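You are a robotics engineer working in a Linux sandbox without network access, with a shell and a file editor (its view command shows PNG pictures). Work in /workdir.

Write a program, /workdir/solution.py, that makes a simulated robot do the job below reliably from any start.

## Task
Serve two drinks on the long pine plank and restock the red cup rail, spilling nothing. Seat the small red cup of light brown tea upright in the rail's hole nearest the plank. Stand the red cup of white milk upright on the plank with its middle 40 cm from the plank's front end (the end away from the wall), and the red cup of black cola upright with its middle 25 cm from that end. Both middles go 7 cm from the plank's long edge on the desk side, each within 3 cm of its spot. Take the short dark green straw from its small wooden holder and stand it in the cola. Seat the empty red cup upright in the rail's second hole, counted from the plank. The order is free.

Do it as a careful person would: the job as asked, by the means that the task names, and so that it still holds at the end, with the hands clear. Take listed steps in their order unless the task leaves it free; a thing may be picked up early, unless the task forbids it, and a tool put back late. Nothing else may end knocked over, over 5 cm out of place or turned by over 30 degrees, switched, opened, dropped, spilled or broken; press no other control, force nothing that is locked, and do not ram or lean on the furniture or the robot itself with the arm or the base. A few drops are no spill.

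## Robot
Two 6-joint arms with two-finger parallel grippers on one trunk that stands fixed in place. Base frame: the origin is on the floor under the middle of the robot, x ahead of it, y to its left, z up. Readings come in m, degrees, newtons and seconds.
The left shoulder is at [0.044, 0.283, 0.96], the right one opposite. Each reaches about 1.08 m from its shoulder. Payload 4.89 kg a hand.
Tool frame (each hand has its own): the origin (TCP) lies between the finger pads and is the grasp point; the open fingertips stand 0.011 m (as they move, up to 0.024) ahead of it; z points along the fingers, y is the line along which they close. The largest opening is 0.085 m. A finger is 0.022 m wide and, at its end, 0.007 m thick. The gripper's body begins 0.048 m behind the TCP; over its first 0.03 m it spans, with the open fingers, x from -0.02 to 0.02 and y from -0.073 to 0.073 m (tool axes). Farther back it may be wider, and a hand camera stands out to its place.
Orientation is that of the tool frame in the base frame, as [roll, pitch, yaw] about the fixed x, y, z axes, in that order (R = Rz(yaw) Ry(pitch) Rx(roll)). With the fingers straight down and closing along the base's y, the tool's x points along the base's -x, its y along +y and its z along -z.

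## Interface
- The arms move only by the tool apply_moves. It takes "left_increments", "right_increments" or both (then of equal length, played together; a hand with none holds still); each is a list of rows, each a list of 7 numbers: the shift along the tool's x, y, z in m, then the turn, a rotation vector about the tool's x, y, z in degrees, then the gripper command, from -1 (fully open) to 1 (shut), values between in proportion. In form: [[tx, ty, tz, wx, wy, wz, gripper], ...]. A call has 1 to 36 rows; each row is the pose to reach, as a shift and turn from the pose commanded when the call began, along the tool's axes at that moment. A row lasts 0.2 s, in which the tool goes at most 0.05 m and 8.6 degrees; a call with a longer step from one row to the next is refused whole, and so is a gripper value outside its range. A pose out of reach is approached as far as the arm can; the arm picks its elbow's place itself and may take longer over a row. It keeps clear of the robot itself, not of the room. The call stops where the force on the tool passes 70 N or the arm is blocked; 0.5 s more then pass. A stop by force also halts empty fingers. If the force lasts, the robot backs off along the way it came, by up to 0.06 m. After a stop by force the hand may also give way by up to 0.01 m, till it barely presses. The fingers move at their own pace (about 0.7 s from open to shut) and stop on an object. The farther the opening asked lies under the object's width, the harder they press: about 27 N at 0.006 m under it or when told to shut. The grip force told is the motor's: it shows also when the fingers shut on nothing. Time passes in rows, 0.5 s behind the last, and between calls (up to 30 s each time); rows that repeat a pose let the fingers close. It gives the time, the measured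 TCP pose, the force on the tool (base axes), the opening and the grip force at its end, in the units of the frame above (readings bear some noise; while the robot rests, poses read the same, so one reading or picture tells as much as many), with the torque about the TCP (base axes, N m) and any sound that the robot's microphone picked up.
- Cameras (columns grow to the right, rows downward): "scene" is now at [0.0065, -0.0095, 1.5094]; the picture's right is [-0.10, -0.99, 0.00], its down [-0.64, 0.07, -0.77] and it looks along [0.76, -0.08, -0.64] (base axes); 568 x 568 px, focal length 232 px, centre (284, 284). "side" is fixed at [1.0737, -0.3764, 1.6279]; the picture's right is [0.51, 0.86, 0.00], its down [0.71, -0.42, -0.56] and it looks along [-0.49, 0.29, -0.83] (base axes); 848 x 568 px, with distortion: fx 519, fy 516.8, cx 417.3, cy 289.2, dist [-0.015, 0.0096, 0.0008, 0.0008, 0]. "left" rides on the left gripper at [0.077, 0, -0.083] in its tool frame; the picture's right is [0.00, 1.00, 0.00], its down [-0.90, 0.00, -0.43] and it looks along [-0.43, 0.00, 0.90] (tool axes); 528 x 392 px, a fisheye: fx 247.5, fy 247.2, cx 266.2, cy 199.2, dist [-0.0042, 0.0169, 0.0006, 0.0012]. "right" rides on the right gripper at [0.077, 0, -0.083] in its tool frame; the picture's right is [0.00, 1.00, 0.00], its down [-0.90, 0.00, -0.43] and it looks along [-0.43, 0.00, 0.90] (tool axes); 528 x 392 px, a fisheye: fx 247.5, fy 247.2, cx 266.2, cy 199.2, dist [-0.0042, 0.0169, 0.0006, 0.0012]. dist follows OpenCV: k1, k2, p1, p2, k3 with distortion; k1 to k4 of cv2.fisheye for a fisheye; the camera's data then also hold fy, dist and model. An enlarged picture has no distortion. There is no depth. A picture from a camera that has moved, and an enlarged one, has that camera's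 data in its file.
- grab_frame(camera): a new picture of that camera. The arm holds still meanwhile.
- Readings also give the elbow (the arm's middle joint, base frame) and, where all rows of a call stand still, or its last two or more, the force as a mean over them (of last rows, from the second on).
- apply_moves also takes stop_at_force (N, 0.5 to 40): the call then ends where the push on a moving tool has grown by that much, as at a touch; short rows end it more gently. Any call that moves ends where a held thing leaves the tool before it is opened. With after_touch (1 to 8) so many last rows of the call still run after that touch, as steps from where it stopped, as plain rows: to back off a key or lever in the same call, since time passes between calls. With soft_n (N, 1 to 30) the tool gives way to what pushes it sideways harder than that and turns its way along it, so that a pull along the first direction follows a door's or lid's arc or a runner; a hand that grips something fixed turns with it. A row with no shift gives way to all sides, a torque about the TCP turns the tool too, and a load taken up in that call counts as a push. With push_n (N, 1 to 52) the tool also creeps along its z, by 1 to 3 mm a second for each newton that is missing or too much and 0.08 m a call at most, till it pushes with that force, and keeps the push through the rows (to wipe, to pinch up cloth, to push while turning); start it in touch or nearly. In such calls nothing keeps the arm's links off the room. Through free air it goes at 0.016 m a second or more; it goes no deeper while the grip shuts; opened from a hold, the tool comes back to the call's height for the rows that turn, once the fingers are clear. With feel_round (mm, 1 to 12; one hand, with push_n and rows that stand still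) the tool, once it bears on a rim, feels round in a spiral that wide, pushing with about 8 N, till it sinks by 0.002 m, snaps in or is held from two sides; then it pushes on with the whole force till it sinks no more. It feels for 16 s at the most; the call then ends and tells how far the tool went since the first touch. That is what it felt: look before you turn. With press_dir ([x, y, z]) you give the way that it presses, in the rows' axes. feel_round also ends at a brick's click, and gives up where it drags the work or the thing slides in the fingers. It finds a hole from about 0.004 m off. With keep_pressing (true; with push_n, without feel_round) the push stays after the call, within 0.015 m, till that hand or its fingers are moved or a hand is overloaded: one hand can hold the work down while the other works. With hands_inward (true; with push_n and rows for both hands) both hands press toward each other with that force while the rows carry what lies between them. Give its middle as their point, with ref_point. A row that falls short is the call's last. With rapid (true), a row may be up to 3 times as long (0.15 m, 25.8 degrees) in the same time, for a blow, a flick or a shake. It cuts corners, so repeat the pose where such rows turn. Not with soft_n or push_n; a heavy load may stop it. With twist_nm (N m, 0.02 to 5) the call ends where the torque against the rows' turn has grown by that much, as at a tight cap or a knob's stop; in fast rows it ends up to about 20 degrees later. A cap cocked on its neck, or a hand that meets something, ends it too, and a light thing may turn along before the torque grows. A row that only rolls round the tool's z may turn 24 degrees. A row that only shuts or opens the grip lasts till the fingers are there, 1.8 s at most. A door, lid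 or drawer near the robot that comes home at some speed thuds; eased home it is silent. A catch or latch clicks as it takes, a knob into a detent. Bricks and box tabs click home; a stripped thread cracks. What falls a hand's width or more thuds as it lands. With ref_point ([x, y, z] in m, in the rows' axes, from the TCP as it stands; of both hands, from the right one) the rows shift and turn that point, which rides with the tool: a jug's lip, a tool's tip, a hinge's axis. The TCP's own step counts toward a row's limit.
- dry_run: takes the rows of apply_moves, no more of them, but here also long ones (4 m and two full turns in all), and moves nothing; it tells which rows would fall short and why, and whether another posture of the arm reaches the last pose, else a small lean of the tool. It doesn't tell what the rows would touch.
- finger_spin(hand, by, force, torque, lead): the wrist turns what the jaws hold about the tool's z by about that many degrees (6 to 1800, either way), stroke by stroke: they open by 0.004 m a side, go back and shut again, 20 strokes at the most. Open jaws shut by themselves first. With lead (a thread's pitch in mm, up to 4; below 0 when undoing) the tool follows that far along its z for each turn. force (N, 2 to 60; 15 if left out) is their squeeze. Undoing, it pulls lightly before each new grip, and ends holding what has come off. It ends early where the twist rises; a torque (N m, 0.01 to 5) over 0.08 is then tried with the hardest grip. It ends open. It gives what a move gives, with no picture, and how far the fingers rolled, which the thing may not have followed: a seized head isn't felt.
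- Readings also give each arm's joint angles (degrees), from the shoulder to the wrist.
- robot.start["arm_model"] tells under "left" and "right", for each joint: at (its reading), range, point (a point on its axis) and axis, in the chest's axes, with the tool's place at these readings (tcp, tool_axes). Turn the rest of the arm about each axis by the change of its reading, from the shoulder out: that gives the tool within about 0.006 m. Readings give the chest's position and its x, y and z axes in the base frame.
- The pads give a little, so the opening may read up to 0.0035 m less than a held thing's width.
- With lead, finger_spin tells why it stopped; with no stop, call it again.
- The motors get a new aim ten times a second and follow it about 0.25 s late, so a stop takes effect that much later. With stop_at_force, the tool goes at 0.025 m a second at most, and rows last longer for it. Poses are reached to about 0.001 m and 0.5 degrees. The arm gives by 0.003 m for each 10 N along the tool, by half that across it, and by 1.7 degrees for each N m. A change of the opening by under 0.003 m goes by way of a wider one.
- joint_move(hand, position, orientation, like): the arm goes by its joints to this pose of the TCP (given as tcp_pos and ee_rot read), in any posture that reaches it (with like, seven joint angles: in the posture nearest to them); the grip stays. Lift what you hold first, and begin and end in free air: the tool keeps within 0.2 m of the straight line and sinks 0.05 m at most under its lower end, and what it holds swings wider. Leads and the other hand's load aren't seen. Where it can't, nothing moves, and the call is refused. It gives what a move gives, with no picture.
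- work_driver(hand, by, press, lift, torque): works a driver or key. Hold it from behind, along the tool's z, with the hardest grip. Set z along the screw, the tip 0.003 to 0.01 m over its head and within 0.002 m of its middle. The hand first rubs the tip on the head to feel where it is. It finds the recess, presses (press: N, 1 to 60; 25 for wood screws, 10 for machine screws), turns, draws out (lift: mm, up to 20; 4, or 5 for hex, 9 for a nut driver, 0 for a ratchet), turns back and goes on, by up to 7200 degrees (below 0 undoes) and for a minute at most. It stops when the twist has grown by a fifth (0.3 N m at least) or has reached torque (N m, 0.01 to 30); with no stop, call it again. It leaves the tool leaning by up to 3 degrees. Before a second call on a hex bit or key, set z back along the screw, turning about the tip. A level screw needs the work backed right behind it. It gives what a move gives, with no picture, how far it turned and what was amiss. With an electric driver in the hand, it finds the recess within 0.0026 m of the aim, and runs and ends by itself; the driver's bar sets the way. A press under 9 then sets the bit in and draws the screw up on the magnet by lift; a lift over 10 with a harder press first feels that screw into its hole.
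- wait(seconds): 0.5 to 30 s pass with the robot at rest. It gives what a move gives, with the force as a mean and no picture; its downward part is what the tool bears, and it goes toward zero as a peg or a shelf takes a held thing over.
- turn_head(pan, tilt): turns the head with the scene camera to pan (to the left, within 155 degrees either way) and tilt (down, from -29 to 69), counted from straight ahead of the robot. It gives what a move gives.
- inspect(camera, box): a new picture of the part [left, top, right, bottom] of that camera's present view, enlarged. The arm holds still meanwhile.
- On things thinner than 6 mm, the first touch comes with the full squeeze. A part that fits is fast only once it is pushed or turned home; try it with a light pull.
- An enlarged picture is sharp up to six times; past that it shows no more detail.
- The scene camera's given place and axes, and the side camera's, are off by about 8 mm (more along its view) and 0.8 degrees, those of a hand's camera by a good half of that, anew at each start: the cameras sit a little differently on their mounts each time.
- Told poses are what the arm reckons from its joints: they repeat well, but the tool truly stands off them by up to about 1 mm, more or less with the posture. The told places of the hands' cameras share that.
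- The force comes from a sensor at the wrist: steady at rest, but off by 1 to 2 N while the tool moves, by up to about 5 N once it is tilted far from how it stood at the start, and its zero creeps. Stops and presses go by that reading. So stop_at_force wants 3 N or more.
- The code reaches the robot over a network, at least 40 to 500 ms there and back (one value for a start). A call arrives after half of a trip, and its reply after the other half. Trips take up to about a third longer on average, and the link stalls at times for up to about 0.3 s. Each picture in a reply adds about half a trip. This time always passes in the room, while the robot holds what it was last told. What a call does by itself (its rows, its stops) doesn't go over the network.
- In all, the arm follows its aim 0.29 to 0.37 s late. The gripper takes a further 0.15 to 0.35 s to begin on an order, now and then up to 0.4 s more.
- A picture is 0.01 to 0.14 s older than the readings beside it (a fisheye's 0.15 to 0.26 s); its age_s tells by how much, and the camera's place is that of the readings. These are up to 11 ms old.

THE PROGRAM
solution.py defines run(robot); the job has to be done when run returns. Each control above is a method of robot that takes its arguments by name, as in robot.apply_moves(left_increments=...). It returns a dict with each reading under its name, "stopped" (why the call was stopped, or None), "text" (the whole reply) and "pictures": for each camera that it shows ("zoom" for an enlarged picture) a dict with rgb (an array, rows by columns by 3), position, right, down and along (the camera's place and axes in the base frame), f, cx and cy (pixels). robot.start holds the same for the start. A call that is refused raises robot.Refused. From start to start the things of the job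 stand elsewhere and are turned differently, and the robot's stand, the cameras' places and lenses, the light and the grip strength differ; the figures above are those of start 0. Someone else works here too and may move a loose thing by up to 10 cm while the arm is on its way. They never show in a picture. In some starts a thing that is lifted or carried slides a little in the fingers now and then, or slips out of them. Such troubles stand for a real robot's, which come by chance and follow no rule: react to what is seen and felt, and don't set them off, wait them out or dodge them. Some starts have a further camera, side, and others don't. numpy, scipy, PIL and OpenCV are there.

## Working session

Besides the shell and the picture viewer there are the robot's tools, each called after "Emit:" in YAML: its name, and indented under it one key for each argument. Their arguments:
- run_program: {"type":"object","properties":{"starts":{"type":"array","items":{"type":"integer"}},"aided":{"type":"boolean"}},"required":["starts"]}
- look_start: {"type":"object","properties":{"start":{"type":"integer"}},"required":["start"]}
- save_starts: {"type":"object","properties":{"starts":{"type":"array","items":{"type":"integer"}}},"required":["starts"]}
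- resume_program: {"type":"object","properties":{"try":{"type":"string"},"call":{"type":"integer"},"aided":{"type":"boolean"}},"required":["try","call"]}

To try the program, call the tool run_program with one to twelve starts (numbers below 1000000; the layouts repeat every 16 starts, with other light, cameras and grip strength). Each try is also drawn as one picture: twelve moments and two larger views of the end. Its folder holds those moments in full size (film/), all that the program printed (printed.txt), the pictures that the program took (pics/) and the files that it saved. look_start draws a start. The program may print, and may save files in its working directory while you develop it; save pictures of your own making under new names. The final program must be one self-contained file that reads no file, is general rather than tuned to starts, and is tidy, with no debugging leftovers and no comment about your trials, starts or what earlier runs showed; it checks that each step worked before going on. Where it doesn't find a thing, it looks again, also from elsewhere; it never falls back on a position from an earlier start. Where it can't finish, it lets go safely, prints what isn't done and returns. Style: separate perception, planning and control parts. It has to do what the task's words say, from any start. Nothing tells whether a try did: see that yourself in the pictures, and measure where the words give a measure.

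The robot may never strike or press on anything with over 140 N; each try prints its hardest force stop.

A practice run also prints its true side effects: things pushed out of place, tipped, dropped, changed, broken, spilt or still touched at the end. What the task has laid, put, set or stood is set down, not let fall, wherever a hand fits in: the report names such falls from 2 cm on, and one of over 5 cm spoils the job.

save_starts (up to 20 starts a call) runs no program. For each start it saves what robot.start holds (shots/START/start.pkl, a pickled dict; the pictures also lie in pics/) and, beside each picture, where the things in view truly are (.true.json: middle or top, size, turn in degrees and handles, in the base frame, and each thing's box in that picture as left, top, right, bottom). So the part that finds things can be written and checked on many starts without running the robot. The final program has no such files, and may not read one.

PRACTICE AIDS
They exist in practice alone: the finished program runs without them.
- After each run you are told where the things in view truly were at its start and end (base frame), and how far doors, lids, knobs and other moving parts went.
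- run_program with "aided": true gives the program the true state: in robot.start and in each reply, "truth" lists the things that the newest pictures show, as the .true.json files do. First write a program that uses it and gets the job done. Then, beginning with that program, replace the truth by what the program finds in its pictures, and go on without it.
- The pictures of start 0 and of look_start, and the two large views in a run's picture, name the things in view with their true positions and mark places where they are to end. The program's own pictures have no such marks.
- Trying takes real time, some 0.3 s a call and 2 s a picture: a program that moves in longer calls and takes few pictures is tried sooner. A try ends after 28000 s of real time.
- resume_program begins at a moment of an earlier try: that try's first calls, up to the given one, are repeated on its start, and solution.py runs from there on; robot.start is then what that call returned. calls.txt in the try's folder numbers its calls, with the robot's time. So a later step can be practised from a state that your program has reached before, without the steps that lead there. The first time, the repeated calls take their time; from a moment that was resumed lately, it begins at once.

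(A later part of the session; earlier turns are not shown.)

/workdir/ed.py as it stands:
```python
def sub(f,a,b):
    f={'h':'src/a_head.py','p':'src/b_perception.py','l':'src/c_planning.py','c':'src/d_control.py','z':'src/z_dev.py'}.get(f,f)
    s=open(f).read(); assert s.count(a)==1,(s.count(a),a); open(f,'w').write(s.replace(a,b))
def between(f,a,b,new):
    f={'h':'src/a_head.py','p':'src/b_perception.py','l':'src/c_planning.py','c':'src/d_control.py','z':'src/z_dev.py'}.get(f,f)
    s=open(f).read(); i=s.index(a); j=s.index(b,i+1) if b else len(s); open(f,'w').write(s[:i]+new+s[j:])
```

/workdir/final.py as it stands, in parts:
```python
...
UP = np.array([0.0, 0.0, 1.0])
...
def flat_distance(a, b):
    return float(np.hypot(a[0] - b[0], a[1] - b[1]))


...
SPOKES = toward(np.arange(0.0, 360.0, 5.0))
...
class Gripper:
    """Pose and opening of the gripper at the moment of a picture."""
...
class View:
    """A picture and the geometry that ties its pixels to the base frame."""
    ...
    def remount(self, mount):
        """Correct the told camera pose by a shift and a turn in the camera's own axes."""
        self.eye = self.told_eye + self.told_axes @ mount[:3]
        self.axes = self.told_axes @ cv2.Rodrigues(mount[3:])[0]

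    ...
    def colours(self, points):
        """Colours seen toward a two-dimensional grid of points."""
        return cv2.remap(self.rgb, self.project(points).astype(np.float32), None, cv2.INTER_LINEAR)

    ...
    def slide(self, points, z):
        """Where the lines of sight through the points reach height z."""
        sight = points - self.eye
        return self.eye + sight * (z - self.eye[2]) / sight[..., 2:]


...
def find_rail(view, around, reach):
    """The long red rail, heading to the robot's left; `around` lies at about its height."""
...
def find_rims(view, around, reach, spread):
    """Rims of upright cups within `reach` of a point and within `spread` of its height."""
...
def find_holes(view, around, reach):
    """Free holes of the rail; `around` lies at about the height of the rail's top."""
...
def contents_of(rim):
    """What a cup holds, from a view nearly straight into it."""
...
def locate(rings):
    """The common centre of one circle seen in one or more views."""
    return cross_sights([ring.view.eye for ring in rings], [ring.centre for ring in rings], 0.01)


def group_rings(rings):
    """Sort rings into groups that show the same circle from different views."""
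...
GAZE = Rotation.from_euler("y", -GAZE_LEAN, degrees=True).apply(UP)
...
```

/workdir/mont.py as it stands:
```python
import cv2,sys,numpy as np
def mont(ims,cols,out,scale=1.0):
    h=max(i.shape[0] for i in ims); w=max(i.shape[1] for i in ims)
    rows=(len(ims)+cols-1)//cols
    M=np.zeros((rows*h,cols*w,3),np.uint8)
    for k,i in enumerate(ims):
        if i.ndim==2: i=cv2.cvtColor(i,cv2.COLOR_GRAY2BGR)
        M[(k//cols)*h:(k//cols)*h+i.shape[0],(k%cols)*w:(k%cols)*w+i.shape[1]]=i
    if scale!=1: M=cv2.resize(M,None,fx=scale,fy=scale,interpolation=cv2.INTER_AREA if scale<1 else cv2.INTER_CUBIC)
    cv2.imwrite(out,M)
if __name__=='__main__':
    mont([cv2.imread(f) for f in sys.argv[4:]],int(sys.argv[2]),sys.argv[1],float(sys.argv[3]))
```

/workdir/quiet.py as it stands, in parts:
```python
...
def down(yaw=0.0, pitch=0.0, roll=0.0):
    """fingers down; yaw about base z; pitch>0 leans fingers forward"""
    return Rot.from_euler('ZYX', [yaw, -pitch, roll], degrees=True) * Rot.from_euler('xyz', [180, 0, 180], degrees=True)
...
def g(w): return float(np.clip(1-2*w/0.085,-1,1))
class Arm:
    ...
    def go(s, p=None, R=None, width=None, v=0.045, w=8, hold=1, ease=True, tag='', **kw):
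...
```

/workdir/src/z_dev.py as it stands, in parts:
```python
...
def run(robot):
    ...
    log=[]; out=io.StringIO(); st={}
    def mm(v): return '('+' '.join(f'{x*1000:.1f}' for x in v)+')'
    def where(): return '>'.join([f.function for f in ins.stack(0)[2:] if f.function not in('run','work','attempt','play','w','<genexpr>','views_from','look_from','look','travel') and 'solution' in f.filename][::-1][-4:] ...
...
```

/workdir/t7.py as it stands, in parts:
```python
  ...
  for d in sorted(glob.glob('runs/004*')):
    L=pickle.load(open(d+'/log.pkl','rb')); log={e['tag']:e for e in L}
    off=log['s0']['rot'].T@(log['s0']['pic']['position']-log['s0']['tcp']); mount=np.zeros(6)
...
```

```bash
cd /workdir; grep -A12 -B6 '^#127 ' runs/012_start108/trace.txt | cut -c1-210; grep -A8 -B4 -E '^#(98|311) ' runs/012_start111/trace.txt | cut -c1-210; for s in runs/012*; do echo $s $(grep -B1 -E 'take_cup>set_opening.* w4' $s/trace.txt | grep -oE 'w4[0-9.]+ f[0-9.]+|find_held_rim.*' | sed 's/find_held_rim//'); done
```

```text
#122 178s serve_cup>take_cup>move (511.4 116.6 925.6) w72.4 f0.0 F[0.0, 0.6, -0.1]  
#123 181s serve_cup>take_cup>move (511.5 116.9 864.9) w72.4 f0.0 F[-0.1, 0.2, 0.0]  
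  pic33 serve_cup>take_cup
#125 183s serve_cup>take_cup>move (511.8 116.8 820.1) w72.4 f0.1 F[-0.1, -0.1, 0.2]  
  pic34 serve_cup>take_cup
    find_held_rim (0.8 -0.8 1.0)
#127 186s serve_cup>take_cup>set_opening (511.9 116.8 819.9) w43.5 f0.1 F[-0.1, 0.2, 0.1] STOP stopped in row 3 (right hand): the held thing left the tool; the comma EXTRA [('heard', 'crack')]
#128 188s serve_cup>take_cup>set_opening (511.9 116.8 820.0) w39.5 f0.2 F[-0.2, 0.2, 0.1]  
#129 190s serve_cup>take_cup>set_opening (511.8 116.8 819.3) w40.1 f0.1 F[-0.6, 0.1, 0.0]  
Setback: the fingers found no hold on the cola cup.
#130 192s let_go>set_opening (511.6 116.8 820.4) w60.8 f0.0 F[0.2, 0.1, 0.1]  
#131 194s let_go>move (511.6 116.4 925.9) w60.8 f0.0 F[0.1, -0.1, -0.6]  
#133 198s serve_cup>sight_spot>move (700.4 -122.3 941.7) w60.8 f0.0 F[-0.4, 0.2, 0.8]  
#134 200s serve_cup>sight_spot>set_opening (700.4 -122.2 941.7) w72.8 f0.0 F[-0.4, 0.1, 0.8]  
  pic35 serve_cup>sight_spot
#137 204s take_cup>sight_cup>identify>move (512.5 174.4 943.5) w72.8 f0.0 F[-0.2, -0.5, 1.2]  
  pic36 serve_cup>take_cup>sight_cup>identify
#140 207s serve_cup>take_cup>sight_cup>move (553.1 157.2 1023.0) w72.8 f0.1 F[-0.3, 0.2, 0.0]  
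  pic37 serve_cup>take_cup>sight_cup
  pic25 serve_cup>take_cup
#96 135s serve_cup>take_cup>move (468.5 28.1 821.6) w71.9 f0.1 F[0.1, 0.4, 0.3]  
  pic26 serve_cup>take_cup
    find_held_rim (-0.7 0.0 0.0)
#98 138s serve_cup>take_cup>set_opening (468.4 28.2 820.6) w43.6 f0.0 F[-0.3, 0.6, 0.1] STOP stopped in row 3 (right hand): the held thing left the tool; the comma EXTRA [('heard', 'crack')]
#99 140s serve_cup>take_cup>set_opening (468.4 28.2 820.9) w40.5 f1.9 F[-0.2, 0.6, 0.3]  
#100 142s serve_cup>take_cup>set_opening (468.3 28.2 821.0) w38.7 f7.7 F[-0.5, 0.1, 2.7]  
#101 144s serve_cup>put_cup>move (468.1 28.6 887.9) w38.7 f7.3 F[0.1, 0.5, -0.5]  
  pic27 serve_cup>put_cup>held_cup_bottom
    find_held_rim NONE
  pic28 serve_cup>put_cup>held_cup_bottom
    find_held_rim NONE
Setback: the milk cup is no longer seen in the hand.
--
  pic65 serve_cup>take_cup
#309 310s serve_cup>take_cup>move (462.4 116.6 821.1) w72.4 f0.2 F[-0.3, 0.2, 0.5]  
  pic66 serve_cup>take_cup
    find_held_rim (0.0 0.0 0.5)
#311 312s serve_cup>take_cup>set_opening (462.3 116.6 821.3) w44.0 f2.1 F[-0.1, 0.1, 1.8] STOP stopped in row 3 (right hand): the held thing left the tool; the comma EXTRA [('heard', 'crack')]
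#312 314s serve_cup>put_cup>move (461.9 116.5 887.3) w44.0 f1.7 F[-0.3, 0.6, -0.4]  
  pic67 serve_cup>put_cup>held_cup_bottom
    find_held_rim (-0.7 1.5 -1.5)
Setback: the cola cup is no longer seen in the hand.
#314 316s let_go>set_opening (461.9 116.5 887.3) w67.5 f0.1 F[-0.6, 0.4, -0.3]  
#315 318s let_go>move (462.6 116.5 926.4) w67.5 f0.1 F[-0.5, 0.3, -0.5]  
#317 322s serve_cup>sight_spot>move (651.0 -121.9 942.2) w67.5 f0.0 F[-0.4, 0.4, -0.3]  
#318 324s serve_cup>sight_spot>set_opening (651.0 -122.0 942.2) w72.8 f0.0 F[-0.3, 0.2, -0.1]  
runs/012_start100 (0.8 -0.8 0.5) w46.3 f9.6 (0.0 0.0 1.0) w45.2 f7.3 (0.0 0.0 0.0) w45.2 f7.3 (0.0 -0.8 0.5) w45.6 f8.3
runs/012_start101 (0.0 -0.8 0.5) w46.3 f12.2 (0.0 0.0 0.0) w44.9 f5.3 (0.0 0.0 -0.5) w44.9 f7.7 (0.0 -0.8 -0.5) w44.9 f7.2
runs/012_start102 (0.0 -0.8 1.5) w46.8 f9.2 (0.0 0.0 0.0) w46.1 f6.1 (0.0 0.0 0.5) w45.7 f6.0 (0.0 -0.8 1.0) w46.1 f6.5
runs/012_start103 (0.0 -0.8 0.5) w45.9 f10.4 (0.0 0.0 0.5) w45.1 f8.0 (0.0 -0.8 1.0) w45.1 f7.2 (0.0 -0.8 0.5) w45.9 f9.0
runs/012_start104 (0.0 -0.8 0.5) w46.8 f8.8 (0.0 0.0 0.0) w45.6 f7.4 (-0.8 0.0 -0.5) w45.6 f6.5 (0.0 -0.8 1.0) w45.6 f8.4
runs/012_start105 (-0.8 -0.8 0.5) w45.5 f9.4 (0.0 0.0 0.0) w45.2 f5.7 (-0.7 0.0 0.5) w45.2 f7.4 (-0.8 -0.8 1.5) w46.0 f8.9
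runs/012_start106 (0.0 0.0 0.0) w46.0 f11.8 (0.0 0.0 1.0) w45.2 f5.5 (0.0 0.8 -1.5) w44.8 f6.9 (0.0 0.0 1.0) w45.2 f6.7
runs/012_start107 (0.0 -0.8 1.0) w46.4 f11.7 (0.0 -0.8 0.5) w45.4 f7.2 (0.0 0.0 0.0) w45.1 f7.0 (0.0 -0.8 0.5) w45.1 f7.3
runs/012_start108 (0.0 -1.5 2.0) w45.2 f9.8 (-0.8 -0.8 1.5) w45.2 f8.7 (0.8 -0.8 1.0) w43.5 f0.1 w40.1 f0.1 (0.0 -0.8 1.0) w43.1 f11.6
runs/012_start109 (-0.8 -1.5 1.0) w46.0 f8.1 (0.0 -0.8 0.0) w45.5 f6.1 (0.0 -0.8 0.0) w45.5 f6.0 (0.0 -0.8 0.5) w46.0 f7.0
runs/012_start110 (0.8 -1.5 2.0) w45.9 f6.4 (0.0 -0.8 1.0) w45.9 f5.6 (0.0 0.0 0.0) w45.9 f5.1 (0.0 -0.8 2.0) w46.5 f7.1
runs/012_start111 (0.0 -0.8 0.5) w46.0 f12.5 (-0.7 0.0 0.0) w43.6 f0.0 w40.5 f1.9 (0.0 0.0 0.5) w44.0 f2.1 (0.0 1.5 -1.5) w43.6 f2.9
```

```bash
cd /workdir && cat exp.py; diff base.py quiet.py | cut -c1-160; cat > lg.py <<'E'
import pickle,sys,cv2,numpy as np
from final import *
from mont import mont
def load(d):
    L=pickle.load(open(d+'/log.pkl','rb'))
    return L
def V(e):
    v=View(dict(e['pic'],rgb=cv2.imdecode(e['pic']['rgb'],1)),Gripper(e['tcp'],e['rot'],e['width'])); v.remount(e['mount']); return v
def mm(v): return '('+' '.join(f'{x*1000:.1f}' for x in v)+')'
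def bgr(e,label=''):
    im=np.ascontiguousarray(cv2.imdecode(e['pic']['rgb'],1)[...,::-1]); cv2.putText(im,label,(5,18),0,0.6,(0,255,0),2); return im
if __name__=='__main__':
    ims=[]
    for a in sys.argv[3:]:
        d,ks=a.split(':'); L=load('runs/'+d)
        ims+=[bgr(L[int(k)],k+' '+L[int(k)]['tag'].split('>')[-1]) for k in ks.split(',')]
    mont(ims,int(sys.argv[1]),'v/a.png',float(sys.argv[2]))
E
python3 lg.py 4 0.8 012_start108:32,36 012_start111:27,30
```

```text
def run(robot):
    st={'last':robot.start}
    L,R=Arm(robot,'left',st),Arm(robot,'right',st)
    def cups():
        T=st['last']['truth']; T=T['things'] if isinstance(T,dict) else T
        return [t for t in T if t['name'].endswith('cup')]
    k0=KEYS.index(int(cups()[0]['yaw']))
    rng=np.random.default_rng(k0)
    L.go([0.42,0.52,1.15],down())
    for k in range(4):
        pitch,depth,wo,wc=S[(k+k0)%len(S)]
        top=lambda: np.array(cups()[k]['centre'])+[0,0,0.0235]
        for _ in range(3):
            c=top(); R.go([*c[:2],0.93],down(90,pitch),width=wo/1000); R.go(c+[0,0,0.035])
            if np.linalg.norm(top()-c)<0.003: break
        R.go(c-[0,0,depth/1000])
        s=f"{k} {pitch,depth,wo,wc}:"; seen=[]
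        for n in range(N):
            o1=R.go(top()-[*rng.normal(0,0.0007,2),depth/1000],down(90+rng.uniform(-8,8),pitch),hold=0,ease=False)
            up=R.R.inv().apply([0,0,1])
            o=robot.apply_moves(right_increments=[[*map(float,up*z),0,0,0,g(wc/1000)] for z in (0,0,0,0.002,0.005,0.002,0)])
            w,f=o['right_gripper_width']*1000,o['right_finger_force']
            o2=st['last']=robot.apply_moves(right_increments=[[0,0,0,0,0,0,g(wo/1000)]])
            odd=len(seen)>0 and f<0.45*np.median([b for a,b in seen[-5:]])
            if n<2 or odd or n%25==0: s+=f" #{n} {w:.1f}/{f:.0f}"
            seen.append((w,f))
            if o['stopped']: s+=o['stopped']
            if any('heard' in x for x in (o,o1,o2)): s+=' CRACK'+str(['heard' in x for x in (o1,o,o2)]); break
            if odd: s+=' DENT'; break
        print(s,f"| n={n+1} last",[f'{a:.1f}/{b:.0f}' for a,b in seen[-3:]])
        R.go([*c[:2],0.93])
    print(' '*3000)
33c33
<         print(f"{o['t']:6.1f} {tag:10s} pos {s.pos} err {np.round((s.pos-p)*1000,1)} rot {np.round((s.rot*R.inv()).as_rotvec(degrees=True),1)} w {s.width} ff 
---
> 
```

View /workdir/v/a.png

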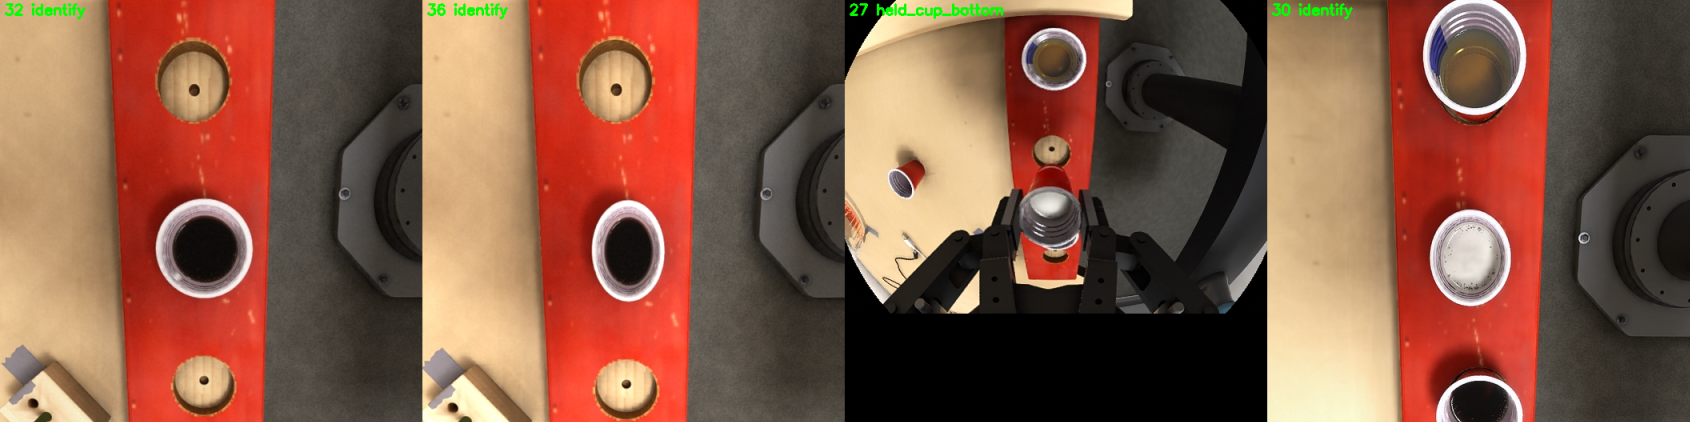

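```bash
cd /workdir && for r in 007 008 009 010; do echo == $r; cat runs/${r}_*/printed.txt | grep -v '^ *$' | sed -E 's/stopped in row[^:]*: the held thing left the tool; the commanded pose is now the measured one/ LEFT/g; s/ last .*//; s/\[False, True, False\]//' | awk '{ if (length($0)>125) print substr($0,1,55) " ... " substr($0,length($0)-65); else print }'; done
```

```text
== 007
0 direct56: 46.5/5 45.9/6 46.5/6 45.9/5 46.5/6 46.5/5 4 ... 5/5 46.5/6 45.9/6 45.9/5 46.5/5 45.9/6 45.9/5 45.9/5 45.9/6 dt 2.4
1 twostep: 45.9/5 45.9/4 46.5/4 45.9/5 45.9/5 45.9/4 46.5/4 45.9/4 45.9/3 45.6/4 51.5/0 crack dt 2.9
2 ramp: 45.9/4 45.9/4 45.9/4 45.9/4 45.9/3 45.9/4 45.9/ ... 0/0 45.0/0 45.3/0 44.3/0 44.3/0 45.3/0 45.0/0 45.3/0 45.3/0 dt 5.1
3 direct56: 46.8/5 46.5/7 46.5/5 46.5/6 46.5/6 46.5/6 4 ... .5/7 46.5/6 46.5/5 46.5/5 46.5/5 46.5/7 44.0/0 44.0/0 crack dt 2.3
0 twostep: 46.0/6 46.4/5 46.4/5 46.0/6 46.4/5 46.0/5 46 ... 4/5 46.0/6 46.0/6 46.4/6 46.4/5 46.0/6 46.4/5 46.0/6 46.4/5 dt 3.1
1 ramp: 46.0/5 46.0/4 46.0/5 46.0/4 45.1/3 46.9/1 crack dt 5.9
2 direct56: 46.0/4 47.3/0 44.9/1 45.1/1 45.1/0 44.9/1 4 ... 9/2 45.1/1 45.1/0 44.9/1 45.1/1 45.1/0 44.9/1 45.1/0 45.1/0 dt 2.2
3 twostep: 46.4/6 46.0/6 46.4/6 46.4/6 46.4/5 46.4/6 46 ... 4/5 46.4/5 46.0/6 46.4/5 46.4/5 46.4/4 46.4/4 46.0/5 46.4/4 dt 3.6
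0 twostep: 46.4/7 46.4/7 46.4/6 46.0/9 46.0/8 46.4/6 46 ... 4/6 46.0/7 46.4/6 46.0/7 46.0/6 45.6/8 46.0/6 46.4/5 46.0/7 dt 2.6
1 ramp: 46.0/5 45.6/2 45.6/4 45.6/3 45.6/3 45.6/0 crack dt 6.0
2 direct56: 46.0/4 46.0/4 46.0/5 45.6/4 45.6/5 45.6/4 4 ... 6/5 45.6/4 45.6/4 45.6/4 45.6/4 45.6/4 45.6/4 45.6/4 45.6/4 dt 2.1
3 twostep: 46.0/8 45.6/4 45.6/5 45.6/4 45.6/4 45.6/4 45 ... .6/4 45.6/5 45.6/5 45.6/4 45.6/4 45.6/4 44.8/2 44.8/0 crack dt 3.2
== 008
0 (0, 0, -8, 62, 44): #0 45.9/6 #2 44.0/1 CRACK | n=3
1 (25, 0, 4, 62, 44): #0 45.6/6 #16 44.3/1 #17 45.0/1 | n=40
2 (0, 0, 1.5, 75, 43): #0 45.9/10 | n=40
0 (0, 0, 1.5, 75, 43): #0 45.1/8 | n=40
1 (0, 0, -8, 62, 44): #0 46.0/5 #14 44.9/2 #16 43.6/0 CRACK | n=17
2 (25, 0, 4, 62, 44): #0 43.6/0 #26 44.9/0 #27 44.9/0 | n=40
0 (25, 0, 4, 62, 44): #0 46.0/5 #18 44.8/0 CRACK | n=19
1 (0, 0, 1.5, 75, 43): #0 44.8/7 #5 43.6/1 CRACK | n=6
2 (0, 0, -8, 62, 44): #0 44.4/0 | n=40
== 009
0 44.3: t0 45.9/6.3 t31 45.9/5.7 | t98
1 42: t0 44.0/6.4 | t98
2 46.5: t0 47.1/0.9 | t98
3 45.5: t0 46.8/1.1 t44 46.8/2.2 | t97
0 46.5: t0 47.4/2.5 | t94
1 45.5: t0 46.1/0.0 CRACK | t0
2 44.3: t0 45.4/5.8 | t94
3 42: t0 44.2/9.6 t2 44.2/7.4 t3 44.2/7.2 t74 44.2/7.8 | t94
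0 45.5: t0 47.5/5.2 | t95
1 44.3: t0 45.9/4.4 t36 45.9/3.9 t89 45.9/4.1 | t95
2 42: t0 44.3/8.9 | t95
3 46.5: t0 47.3/1.4 | t95
== 010
0 (0, 1.5, 70, 42): #0 45.9/14 #1 45.6/14 #25 45.9/14 #50 45.9/14 #75 45.6/14 | n=80
1 (0, 8, 70, 42): #0 44.3/8 #1 44.0/8 #21 41.8/0 LEFT CRACK | n=22
2 (0, 1.5, 70, 43): #0 45.3/8 #1 45.6/9 #25 45.3/7 #50 45.0/5 #75 45.0/6 | n=80
3 (0, 8, 70, 43): #0 45.6/8 #1 45.3/8 #25 45.3/6 #40 43.1/0 LEFT CRACK | n=41
0 (0, 8, 70, 42): #0 45.4/15 #1 45.1/12 #25 45.4/16 #50 45.1/13 #75 45.1/12 | n=80
1 (0, 1.5, 70, 43): #0 45.1/7 #1 45.1/6 #3 43.2/0 LEFT CRACK | n=4
2 (0, 8, 70, 43): #0 45.1/7 #1 43.2/0 LEFT CRACK | n=2
3 (0, 1.5, 70, 42): #0 44.5/10 #1 44.2/9 LEFT CRACK | n=4
0 (0, 8, 70, 43): #0 46.0/11 #1 45.5/9 #25 46.0/10 #50 45.5/8 #75 46.4/10 | n=80
1 (0, 1.5, 70, 42): #0 44.9/8 #1 44.4/9 #25 44.0/6 #50 44.4/7 #75 44.4/6 | n=80
2 (0, 8, 70, 42): #0 44.4/6 #1 44.0/5 #25 44.0/5 #46 42.9/2 LEFT CRACK | n=47
3 (0, 1.5, 70, 43): #0 45.5/6 #1 45.1/8 #25 45.1/8 #50 44.9/5 #75 45.5/6 | n=80
0 (0, 1.5, 70, 43): #0 46.0/12 #1 46.4/13 #25 46.0/12 #50 46.4/13 #75 46.0/12 | n=80
1 (0, 8, 70, 43): #0 46.0/8 #1 45.6/8 #25 45.2/7 #38 44.4/3 LEFT DENT | n=39
2 (0, 1.5, 70, 42): #0 44.4/8 #1 44.4/8 #6 41.6/0 LEFT CRACK | n=7
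3 (0, 8, 70, 42): #0 44.4/8 #1 44.4/9 LEFT LEFT #25 43.6/5 #27 42.8/2 LEFT CRACK | n=28
```

```bash
cd /workdir && cat > exp2.py <<'E'
def run(robot):
    st={'last':robot.start}
    L,R=Arm(robot,'left',st),Arm(robot,'right',st)
    def cups():
        T=st['last']['truth']; T=T['things'] if isinstance(T,dict) else T
        return [t for t in T if t['name']=='cup']
    rng=np.random.default_rng(int(robot.start['right_tcp_pos'][0]*1e4))
    L.go([0.42,0.52,1.15],down())
    for k in range(3):
        top=lambda: np.array(cups()[k]['centre'])+[0,0,0.0235]
        for _ in range(3):
            c=top(); R.go([*c[:2],0.93],down(90),width=0.07); R.go(c+[0,0,0.035])
            if np.linalg.norm(top()-c)<0.003: break
        s=f"{k}:"; dead=False
        for mode,N in PLAN:
            seen=[]; s+=f' [{mode}'
            wo,wc=(0.014,0.0) if mode=='pinch' else (0.07,0.043)
            Y=down(90,0,9 if mode=='pinch' else 0)
            off=np.array([0.0215,0,0])-Y.apply([0,0,0.0145]) if mode=='pinch' else np.array([0,0,-0.0015])
            R.go(R.p+[0,0,0.03]); R.go(top()+off+[0,0,0.03],Y,width=wo,hold=3); c=top(); R.go(c+off,Y)
            for n in range(N):
                o1={}
                if mode=='pinch': o1=R.go(c+off+[rng.normal(0,0.0008),0,0],Y,hold=0,ease=False)
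                if mode=='off': o1=R.go(c+off+[0.0015*(-1)**n,0,0],Y,hold=0,ease=False)
                up=R.R.inv().apply([0,0,1])
                o=st['last']=robot.apply_moves(right_increments=[[*map(float,up*z),0,0,0,g(wc)] for z in (0,0,0)])
                w,f=o['right_gripper_width']*1000,o['right_finger_force']; tilt=cups()[k]['tilt']
                o2=st['last']=robot.apply_moves(right_increments=[[0,0,0,0,0,0,g(wo)]])
                odd=len(seen)>0 and f<0.45*np.median([b for a,b in seen[-5:]])
                seen.append((w,f))
                ev=' CRACK' if any('heard' in x for x in (o,o1,o2)) else ' DENT' if odd else ''
                if n in(0,N-1) or ev: s+=f" #{n} {w:.1f}/{f:.0f} t{tilt}"+ev
                if ev: dead=True; break
            s+=']'
            if dead: break
        print(s,cups()[k]['size'])
        R.go([*R.p[:2],0.93])
E
(cat quiet.py; echo "PLAN=[('centred',40),('pinch',40),('off',40)]"; cat exp2.py) > solution.py
```

```text
(no output)
```

Emit:
run_program:
  starts: [108,111,1]
  aided: true

```text
start 108: the program ran to its end; ended at 73 s after 35 calls; force stops 0; side effects: cup broken; cup broken; cup broken; picture: runs/013_start108/film.png
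truly, at the start (base frame, m): blue-marked cup middle [0.587, -0.209, 0.832], turned -142.0 degrees; fourth cup rail hole top [0.517, -0.065, 0.775], turned -90.0 degrees; cup middle [0.519, 0.028, 0.799], turned 10.0 degrees; serving plank top [0.75, -0.18, 0.808], turned -90.0 degrees; cup middle [0.513, 0.116, 0.799], turned -40.0 degrees; short stirring straw middle [0.621, 0.225, 0.791], turned -50.0 degrees; cup middle [0.68, 0.082, 0.774], turned 46.0 degrees; third cup rail hole top [0.519, 0.028, 0.775], turned -90.0 degrees; straw holder middle [0.618, 0.229, 0.764], turned -50.0 degrees
truly, at the end (base frame, m): blue-marked cup middle [0.587, -0.209, 0.832], turned -142.0 degrees; fourth cup rail hole top [0.517, -0.065, 0.775], turned -90.0 degrees; cup middle [0.519, 0.028, 0.799], turned 11.0 degrees; serving plank top [0.75, -0.18, 0.808], turned -90.0 degrees; cup middle [0.513, 0.116, 0.799], turned -39.0 degrees; short stirring straw middle [0.621, 0.225, 0.791], turned -50.0 degrees; cup middle [0.68, 0.082, 0.774], turned 46.0 degrees; third cup rail hole top [0.519, 0.028, 0.775], turned -90.0 degrees; straw holder middle [0.618, 0.229, 0.764], turned -50.0 degrees; usb connector middle [0.838, 0.253, 0.755], turned -74.0 degrees; barrel connector middle [0.842, 0.298, 0.755], turned -115.0 degrees; glass bowl middle [1.065, 0.203, 0.793], turned -90.0 degrees
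0: [centred #0 42.8/0 t0 CRACK] [0.049, 0.048, 0.047]
1: [centred #0 45.2/8 t0 #2 43.1/0 t0 CRACK] [0.049, 0.048, 0.047]
2: [centred #0 44.8/8 t0 #3 43.1/0 t0 CRACK] [0.049, 0.048, 0.047]

start 111: the program ran to its end; ended at 106 s after 55 calls; force stops 0; side effects: cup broken; cup broken; cup broken; picture: runs/013_start111/film.png
truly, at the start (base frame, m): blue-marked cup middle [0.542, -0.143, 0.832], turned 74.0 degrees; fourth cup rail hole top [0.467, -0.065, 0.775], turned -90.0 degrees; cup middle [0.469, 0.028, 0.799], turned 10.0 degrees; serving plank top [0.7, -0.18, 0.808], turned -90.0 degrees; cup middle [0.463, 0.116, 0.799], turned -40.0 degrees; short stirring straw middle [0.571, 0.225, 0.791], turned -50.0 degrees; cup middle [0.68, 0.07, 0.774], turned -90.0 degrees; third cup rail hole top [0.469, 0.028, 0.775], turned -90.0 degrees; straw holder middle [0.568, 0.229, 0.764], turned -50.0 degrees; usb connector middle [0.788, 0.253, 0.755], turned -74.0 degrees; barrel connector middle [0.792, 0.298, 0.755], turned -115.0 degrees
truly, at the end (base frame, m): blue-marked cup middle [0.542, -0.143, 0.832], turned 74.0 degrees; fourth cup rail hole top [0.467, -0.065, 0.775], turned -90.0 degrees; cup middle [0.469, 0.028, 0.799], turned 11.0 degrees; serving plank top [0.7, -0.18, 0.808], turned -90.0 degrees; cup middle [0.463, 0.116, 0.799], turned -39.0 degrees; short stirring straw middle [0.571, 0.225, 0.791], turned -50.0 degrees; cup middle [0.68, 0.07, 0.774], turned -90.0 degrees; third cup rail hole top [0.469, 0.028, 0.775], turned -90.0 degrees; straw holder middle [0.568, 0.229, 0.764], turned -50.0 degrees; usb connector middle [0.788, 0.253, 0.755], turned -74.0 degrees; barrel connector middle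 [0.792, 0.298, 0.755], turned -115.0 degrees; glass bowl middle [1.015, 0.203, 0.793], turned -90.0 degrees; foam bowl middle [1.06, -0.006, 0.773], turned -90.0 degrees; measuring spoon middle [1.044, -0.119, 0.859], turned 86.0 degrees; spoon rest middle [1.042, -0.171, 0.834], turned -107.0 degrees
0: [centred #0 44.4/0 t0 CRACK] [0.049, 0.048, 0.047]
1: [centred #0 44.4/4 t0 #14 43.6/0 t0 CRACK] [0.049, 0.048, 0.047]
2: [centred #0 44.4/3 t0 #1 43.1/0 t0 CRACK] [0.049, 0.048, 0.047]

start 1: the program ran to its end; ended at 81 s after 39 calls; force stops 0; side effects: cup broken; cup broken; picture: runs/013_start1/film.png
truly, at the start (base frame, m): blue-marked cup middle [0.649, -0.148, 0.832], turned 139.0 degrees; fourth cup rail hole top [0.567, -0.065, 0.775], turned -90.0 degrees; cup middle [0.569, 0.028, 0.799], turned 10.0 degrees; serving plank top [0.8, -0.18, 0.808], turned -90.0 degrees; cup middle [0.563, 0.116, 0.799], turned -40.0 degrees; short stirring straw middle [0.671, 0.225, 0.791], turned -50.0 degrees; cup middle [0.754, 0.077, 0.774], turned -37.0 degrees; third cup rail hole top [0.569, 0.028, 0.775], turned -90.0 degrees; straw holder middle [0.668, 0.229, 0.764], turned -50.0 degrees; barrel connector middle [0.892, 0.298, 0.755], turned -115.0 degrees; usb connector middle [0.888, 0.253, 0.755], turned -74.0 degrees
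truly, at the end (base frame, m): blue-marked cup middle [0.649, -0.148, 0.832], turned 139.0 degrees; fourth cup rail hole top [0.567, -0.065, 0.775], turned -90.0 degrees; cup middle [0.569, 0.028, 0.799], turned 12.0 degrees; serving plank top [0.8, -0.18, 0.808], turned -90.0 degrees; cup middle [0.563, 0.116, 0.799], turned -39.0 degrees; short stirring straw middle [0.671, 0.225, 0.791], turned -50.0 degrees; cup middle [0.754, 0.077, 0.774], turned -38.0 degrees; third cup rail hole top [0.569, 0.028, 0.775], turned -90.0 degrees; straw holder middle [0.668, 0.229, 0.764], turned -50.0 degrees; usb connector middle [0.888, 0.253, 0.755], turned -74.0 degrees; barrel connector middle [0.892, 0.298, 0.755], turned -115.0 degrees; glass bowl middle [1.115, 0.203, 0.793], turned -90.0 degrees; foam bowl middle [1.16, -0.006, 0.773], turned -90.0 degrees; measuring spoon middle [1.144, -0.119, 0.859], turned 86.0 degrees
0: [centred #0 44.8/8 t0 #2 44.5/3 t0 DENT] [0.049, 0.048, 0.047]
1: [centred #0 44.8/7 t0 #2 44.2/3 t0 CRACK] [0.049, 0.048, 0.047]
2: [centred #0 45.1/7 t0 #3 44.8/0 t0 CRACK] [0.049, 0.048, 0.047]
```

```bash
cd /workdir && python3 - <<'E'
from ed import *
sub('exp2.py',"for mode,N in PLAN:","for mode,N in (PLAN*3)[(k+k0)%3:][:3]:")
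sub('exp2.py',"    L.go(","    k0={46:0,-90:1,-37:2}[int(cups()[2]['yaw'])]\n    L.go(")
sub('exp2.py',"                up=R.R","                if mode=='yaw': o1=R.go(c+off,down(90+rng.uniform(-13,13)),hold=0,ease=False)\n                up=R.R")
sub('exp2.py',"tilt=cups()[k]['tilt']","tilt=f\"{cups()[k]['tilt']} a{(cups()[k]['yaw']-o['right_ee_rot'][2]-90)%(360/14)-180/14:.1f}\"")
E
(cat quiet.py; echo "PLAN=[('yaw',40),('pinch',40),('off',40)]"; cat exp2.py) > solution.py
```

```text
(no output)
```

Emit:
run_program:
  starts: [108,111,1]
  aided: true

```text
start 108: the program ran to its end; ended at 275 s after 181 calls; force stops 0; side effects: cup broken; cup broken; cup broken; picture: runs/014_start108/film.png
truly, at the start (base frame, m): blue-marked cup middle [0.587, -0.209, 0.832], turned -142.0 degrees; fourth cup rail hole top [0.517, -0.065, 0.775], turned -90.0 degrees; cup middle [0.519, 0.028, 0.799], turned 10.0 degrees; serving plank top [0.75, -0.18, 0.808], turned -90.0 degrees; cup middle [0.513, 0.116, 0.799], turned -40.0 degrees; short stirring straw middle [0.621, 0.225, 0.791], turned -50.0 degrees; cup middle [0.68, 0.082, 0.774], turned 46.0 degrees; third cup rail hole top [0.519, 0.028, 0.775], turned -90.0 degrees; straw holder middle [0.618, 0.229, 0.764], turned -50.0 degrees
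truly, at the end (base frame, m): blue-marked cup middle [0.587, -0.209, 0.832], turned -142.0 degrees; fourth cup rail hole top [0.517, -0.065, 0.775], turned -90.0 degrees; cup middle [0.519, 0.028, 0.799], turned 11.0 degrees; serving plank top [0.75, -0.18, 0.808], turned -90.0 degrees; cup middle [0.515, 0.117, 0.799], turned -38.0 degrees; short stirring straw middle [0.621, 0.225, 0.791], turned -50.0 degrees; cup middle [0.681, 0.082, 0.774], turned 45.0 degrees; third cup rail hole top [0.519, 0.028, 0.775], turned -90.0 degrees; straw holder middle [0.618, 0.229, 0.764], turned -50.0 degrees; usb connector middle [0.838, 0.253, 0.755], turned -74.0 degrees; barrel connector middle [0.842, 0.298, 0.755], turned -115.0 degrees; glass bowl middle [1.065, 0.203, 0.793], turned -90.0 degrees
0: [yaw #0 42.8/0 t0 a-0.4 CRACK] [0.049, 0.048, 0.047]
1: [pinch #0 8.7/44 t0 a-1.6 #39 8.4/44 t0 a-0.6] [off #0 44.5/3 t0 a0.4 #10 43.1/0 t0 a0.4 CRACK] [0.049, 0.048, 0.047]
2: [off #0 45.6/0 t0 a6.2 CRACK] [0.049, 0.048, 0.047]

start 111: the program ran to its end; ended at 250 s after 166 calls; force stops 0; side effects: cup broken; cup broken; cup broken; picture: runs/014_start111/film.png
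truly, at the start (base frame, m): blue-marked cup middle [0.542, -0.143, 0.832], turned 74.0 degrees; fourth cup rail hole top [0.467, -0.065, 0.775], turned -90.0 degrees; cup middle [0.469, 0.028, 0.799], turned 10.0 degrees; serving plank top [0.7, -0.18, 0.808], turned -90.0 degrees; cup middle [0.463, 0.116, 0.799], turned -40.0 degrees; short stirring straw middle [0.571, 0.225, 0.791], turned -50.0 degrees; cup middle [0.68, 0.07, 0.774], turned -90.0 degrees; third cup rail hole top [0.469, 0.028, 0.775], turned -90.0 degrees; straw holder middle [0.568, 0.229, 0.764], turned -50.0 degrees; usb connector middle [0.788, 0.253, 0.755], turned -74.0 degrees; barrel connector middle [0.792, 0.298, 0.755], turned -115.0 degrees
truly, at the end (base frame, m): blue-marked cup middle [0.542, -0.143, 0.832], turned 74.0 degrees; fourth cup rail hole top [0.467, -0.065, 0.775], turned -90.0 degrees; cup middle [0.469, 0.028, 0.799], turned 13.0 degrees; serving plank top [0.7, -0.18, 0.808], turned -90.0 degrees; cup middle [0.464, 0.116, 0.799], turned -39.0 degrees; short stirring straw middle [0.571, 0.225, 0.791], turned -50.0 degrees; cup middle [0.68, 0.07, 0.774], turned -90.0 degrees; third cup rail hole top [0.469, 0.028, 0.775], turned -90.0 degrees; straw holder middle [0.568, 0.229, 0.764], turned -50.0 degrees; usb connector middle [0.788, 0.253, 0.755], turned -74.0 degrees; barrel connector middle [0.792, 0.298, 0.755], turned -115.0 degrees; glass bowl middle [1.015, 0.203, 0.793], turned -90.0 degrees; foam bowl middle [1.06, -0.006, 0.773], turned -90.0 degrees; measuring spoon middle [1.044, -0.119, 0.859], turned 86.0 degrees; spoon rest middle [1.042, -0.171, 0.834], turned -107.0 degrees
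0: [pinch #0 8.8/41 t1 a-1.7 #39 8.4/41 t1 a-0.7] [off #0 45.1/8 t2 a0.3 #3 45.5/1 t0 a0.3 CRACK] [0.049, 0.048, 0.047]
1: [off #0 44.4/8 t0 a-0.2 #2 43.6/0 t0 a-0.2 CRACK] [0.049, 0.048, 0.047]
2: [yaw #0 44.4/0 t0 a11.3 CRACK] [0.049, 0.048, 0.047]

start 1: the program ran to its end; ended at 310 s after 208 calls; force stops 0; side effects: cup broken; cup broken; cup broken; picture: runs/014_start1/film.png
truly, at the start (base frame, m): blue-marked cup middle [0.649, -0.148, 0.832], turned 139.0 degrees; fourth cup rail hole top [0.567, -0.065, 0.775], turned -90.0 degrees; cup middle [0.569, 0.028, 0.799], turned 10.0 degrees; serving plank top [0.8, -0.18, 0.808], turned -90.0 degrees; cup middle [0.563, 0.116, 0.799], turned -40.0 degrees; short stirring straw middle [0.671, 0.225, 0.791], turned -50.0 degrees; cup middle [0.754, 0.077, 0.774], turned -37.0 degrees; third cup rail hole top [0.569, 0.028, 0.775], turned -90.0 degrees; straw holder middle [0.668, 0.229, 0.764], turned -50.0 degrees; barrel connector middle [0.892, 0.298, 0.755], turned -115.0 degrees; usb connector middle [0.888, 0.253, 0.755], turned -74.0 degrees
truly, at the end (base frame, m): blue-marked cup middle [0.649, -0.148, 0.832], turned 139.0 degrees; fourth cup rail hole top [0.567, -0.065, 0.775], turned -90.0 degrees; cup middle [0.567, 0.028, 0.799], turned 13.0 degrees; serving plank top [0.8, -0.18, 0.808], turned -90.0 degrees; cup middle [0.562, 0.116, 0.799], turned -39.0 degrees; short stirring straw middle [0.671, 0.225, 0.791], turned -50.0 degrees; cup middle [0.755, 0.079, 0.774], turned -39.0 degrees; third cup rail hole top [0.569, 0.028, 0.775], turned -90.0 degrees; straw holder middle [0.668, 0.229, 0.764], turned -50.0 degrees; usb connector middle [0.888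, 0.253, 0.755], turned -74.0 degrees; barrel connector middle [0.892, 0.298, 0.755], turned -115.0 degrees; glass bowl middle [1.115, 0.203, 0.793], turned -90.0 degrees; foam bowl middle [1.16, -0.006, 0.773], turned -90.0 degrees; measuring spoon middle [1.144, -0.119, 0.859], turned 86.0 degrees
0: [off #0 44.8/8 t0 a-1.8 #3 43.5/0 t0 a0.2 CRACK] [0.049, 0.048, 0.047]
1: [yaw #0 44.5/5 t0 a9.2 #15 43.5/2 t0 a-11.9 CRACK] [0.049, 0.048, 0.047]
2: [pinch #0 8.3/35 t1 a-1.7 #39 8.3/35 t0 a-0.5] [off #0 44.8/8 t0 a0.5 #1 44.8/0 t0 a-0.6 CRACK] [0.049, 0.048, 0.047]
```

```bash
cd /workdir; for s in runs/012*; do echo ${s:14} $(grep -A1 -E 'pic.*(held_cup_bottom|held_straw)' $s/trace.txt | grep -E 'find_held' | awk '{print ($1=="find_held_foot"?"straw":"") $NF}' | tr -d ')' ); done; grep -E 'calibrate|find_plank' runs/012_start102/trace.txt; for s in 1 5 10; do grep -E 'rel' runs/004_start$s/printed.txt | awk '{printf "%s ", $NF}' | cut -c1-420; echo; done
```

```text
100 -1.0 -2.0 -1.0 0.0 0.5 0.5 -2.0 -0.5 0.5 -1.0 -2.5 -2.5 straw-2.0
101 -0.5 -1.5 -1.5 -1.0 -0.5 -0.5 -1.5 -1.0 -1.0 -2.0 -3.0 -2.0 straw-0.5
102 -0.5 -0.5 -1.0 -1.0 -1.0 -0.5 -0.5 1.0 0.5 -0.5 -2.0 -0.5 straw-1.5
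103 0.0 -1.0 -1.0 0.5 -3.0 -3.0 -0.5 1.0 1.0 -1.0 -1.5 -1.5 straw0.0
104 -1.0 -1.0 -2.0 -1.5 -0.5 -0.5 -2.0 -1.0 -1.0 -1.0 -1.5 -2.5 straw2.0
105 0.0 -0.5 -1.0 -1.5 -0.5 0.0 -1.0 -2.0 -2.0 -0.5 -1.5 -1.5 straw-0.0
106 -1.5 -2.0 -2.0 -1.0 0.0 1.0 -3.0 -2.0 -0.5 -0.5 -1.0 -1.5 straw2.0
107 0.0 -2.0 -1.0 0.0 -6.0 -5.0 -2.0 0.0 0.5 -1.0 -1.0 -1.0 straw0.5
108 0.5 -1.0 -0.5 0.5 1.0 1.5 -1.0 -1.5 -2.0
109 -0.5 -0.5 -1.5 -0.5 -0.5 -0.5 -1.5 0.0 0.0 0.5 -0.5 -1.5 straw0.0
110 1.0 0.5 -0.5 0.0 0.5 0.5 -1.0 -4.5 -4.5 1.0 0.0 -0.5 straw0.0
111 -1.0 -2.0 -2.0 NONE NONE -1.5 -1.0 0.0 5.5 straw-1.5
    calibrate_mount (0.1 0.3 -4.2 3.8 0.8 8.1) 0.17 [5, 7, 7, 4, 6, 3]
    find_plank (800.3 -179.9 806.4) 0.01 0.1395
    calibrate_mount (0.1 0.4 -4.7 3.9 1.1 7.3) 0.17 [7, 7, 5, 4, 7, 5]
    find_plank (800.6 -180.0 806.9) 0.02 0.1393
0.761]}] -0.0975] -0.0587] -0.0217] -0.0221] -0.0226] -0.0224] ] -0.0221] -0.0221] -0.1311] -1.307e-01] -0.0581] -0.0213] -0.0218] -0.0217] ] -0.0216] ] ] -0.0978] -0.1304] -0.0581] -0.0206] -0.0213] -0.0217] -0.0213] -0.0219] -0.0211] -0.0211] -0.0979] -0.1568] -0.0592] -0.0225] ] -0.0356] -0.0347] -0.0353] -0.0348] -0.0348] -1.313e-01] -0.0394] -0.0394] -0.0405] -0.0391] -0.0388] -0.0438] -0.1237] -0.0959] 

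0.761]}] -0.0982] -0.0586] -0.0216] ] -0.0221] -0.0222] -0.0225] ] ] -0.1313] -0.1312] -0.0587] -0.0221] -0.0225] -0.0225] -0.0229] -0.0227] -0.0222] -0.0223] -0.0985] -0.1317] -0.0592] -0.0223] -0.0228] -0.0226] -0.0257] -0.0263] -0.0259] -0.0259] -0.0981] -1.563e-01] -0.0585] -0.0213] -0.0221] ] -0.0218] -0.0226] -0.0219] -0.0219] ] -0.0388] -0.0389] -0.0388] -0.0383] -0.0387] -0.0438] -0.1233] -0.0957] 

-0.0977] -0.0586] -0.0211] -0.0214] ] -0.0222] -0.0217] -0.0216] -0.0216] -1.309e-01] -1.31e-01] ] -0.0217] -0.0221] -0.0225] -0.0255] -0.0256] -0.0248] -0.0248] -0.0983] -0.1302] -0.0579] -0.0209] -0.0213] -0.0215] -0.0287] -0.0289] -0.0283] -0.0283] -0.0978] -0.1559] -0.0589] -0.0216] -0.0221] -0.0224] -0.0352] -0.0318] -0.0321] -0.0322] -0.1309] -0.0393] -0.0393] -0.0394] -0.0396] -0.0386] -0.0436] -0.1233] -0.095
```

```bash
cd /workdir && cat > t8.py <<'E'
from lg import *
import glob
for d in sorted(glob.glob('runs/012*')):
    L=load(d); views=[V(e) for e in L[:7]]
    mount=L[-1]['mount']
    for v in views: v.remount(mount)
    rail=find_rail(views[0],np.array([.52,.08,.788]),.4)
    holes=group_rings([h for v in views for h in find_holes(v,rail.middle,.26)])
    s=' '.join(f"{mm(locate(g))}[{' '.join(f'{views.index(r.view)}:{r.support:.1f}/{(r.centre-locate(g))[2]*1000:.0f}' for r in g)}]" for g in holes)
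    if d[-1] in '0125': print(d[-3:],s)
    # milk level: brightest disc along the axis in a slanted view
    for e in L[7:60]:
        if e['tag'].endswith('identify'):
            v=V(e); r=find_rims(v,v.slide(v.eye+v.gripper.axes@GAZE,.83),.04,.04)
            if r and contents_of(r[0])=='milk' and flat_distance(v.eye,r[0].centre)>.03:
                c=v.slide(r[0].centre,.854); best=[]
                for h in np.arange(.01,.035,.0005):
                    for rad in np.arange(.015,.022,.00025):
                        i,o=[v.colours((c-h*UP+SPOKES*(rad+k))[None])[0,:,1] for k in (-.0005,.0005)]
                        best.append((np.clip(i-o,-20,20).mean(),h,rad))
                print('   milk level',np.round(max(best),4)); break
E
python3 t8.py
```

```text
100 (566.9 -64.9 787.9)[3:1.0/0 5:0.8/3 0:0.8/2 1:0.8/1 6:0.8/9 2:0.8/1] (563.9 200.3 788.3)[1:0.9/3 0:0.8/10 2:0.8/2 3:0.8/1 4:0.8/3 6:0.6/15]
   milk level [13.061   0.0225  0.0188]
101 (516.7 -114.3 787.7)[3:1.0/5 5:0.9/3 6:0.9/10 0:0.8/-23 1:0.7/-15 2:0.7/5] (513.3 150.9 787.6)[3:0.9/5 1:0.9/4 2:0.9/4 4:0.7/-28] (509.9 166.1 749.8)[0:0.8/0]
102 (563.3 205.8 771.4)[0:0.9/-18 4:0.8/-10 3:0.7/17] (567.0 -64.9 787.9)[5:0.9/2 3:0.8/3 6:0.8/8 1:0.8/1 0:0.8/-15 2:0.8/7] (563.8 200.6 788.0)[2:0.8/2 1:0.8/5]
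   milk level [13.346  0.023  0.019]
   milk level [13.3728  0.024   0.0193]
   milk level [12.7147  0.022   0.019 ]
105 (459.3 265.3 750.4)[0:0.9/0] (464.5 250.1 788.1)[1:0.9/2 3:0.9/2 2:0.8/1 4:0.7/5] (467.5 -14.8 786.9)[5:0.9/3 3:0.9/5 0:0.8/-22 6:0.8/10 1:0.7/-3 2:0.7/2]
   milk level [12.5757  0.0225  0.0188]
110 (517.0 -65.5 788.5)[3:1.0/3 5:1.0/3 0:0.9/3 1:0.9/2 4:0.9/0 6:0.9/10 2:0.8/5] (513.9 200.1 789.0)[1:0.9/5 3:0.9/4 2:0.9/3 4:0.8/6] (509.5 219.0 743.5)[0:0.7/0]
111 (467.2 -65.0 788.7)[3:0.9/3 4:0.9/1 5:0.9/3 0:0.9/3 6:0.9/8 2:0.8/3 1:0.8/3] (464.0 200.4 789.3)[3:0.9/3 1:0.9/3 2:0.9/3 4:0.8/4 0:0.8/9]
```

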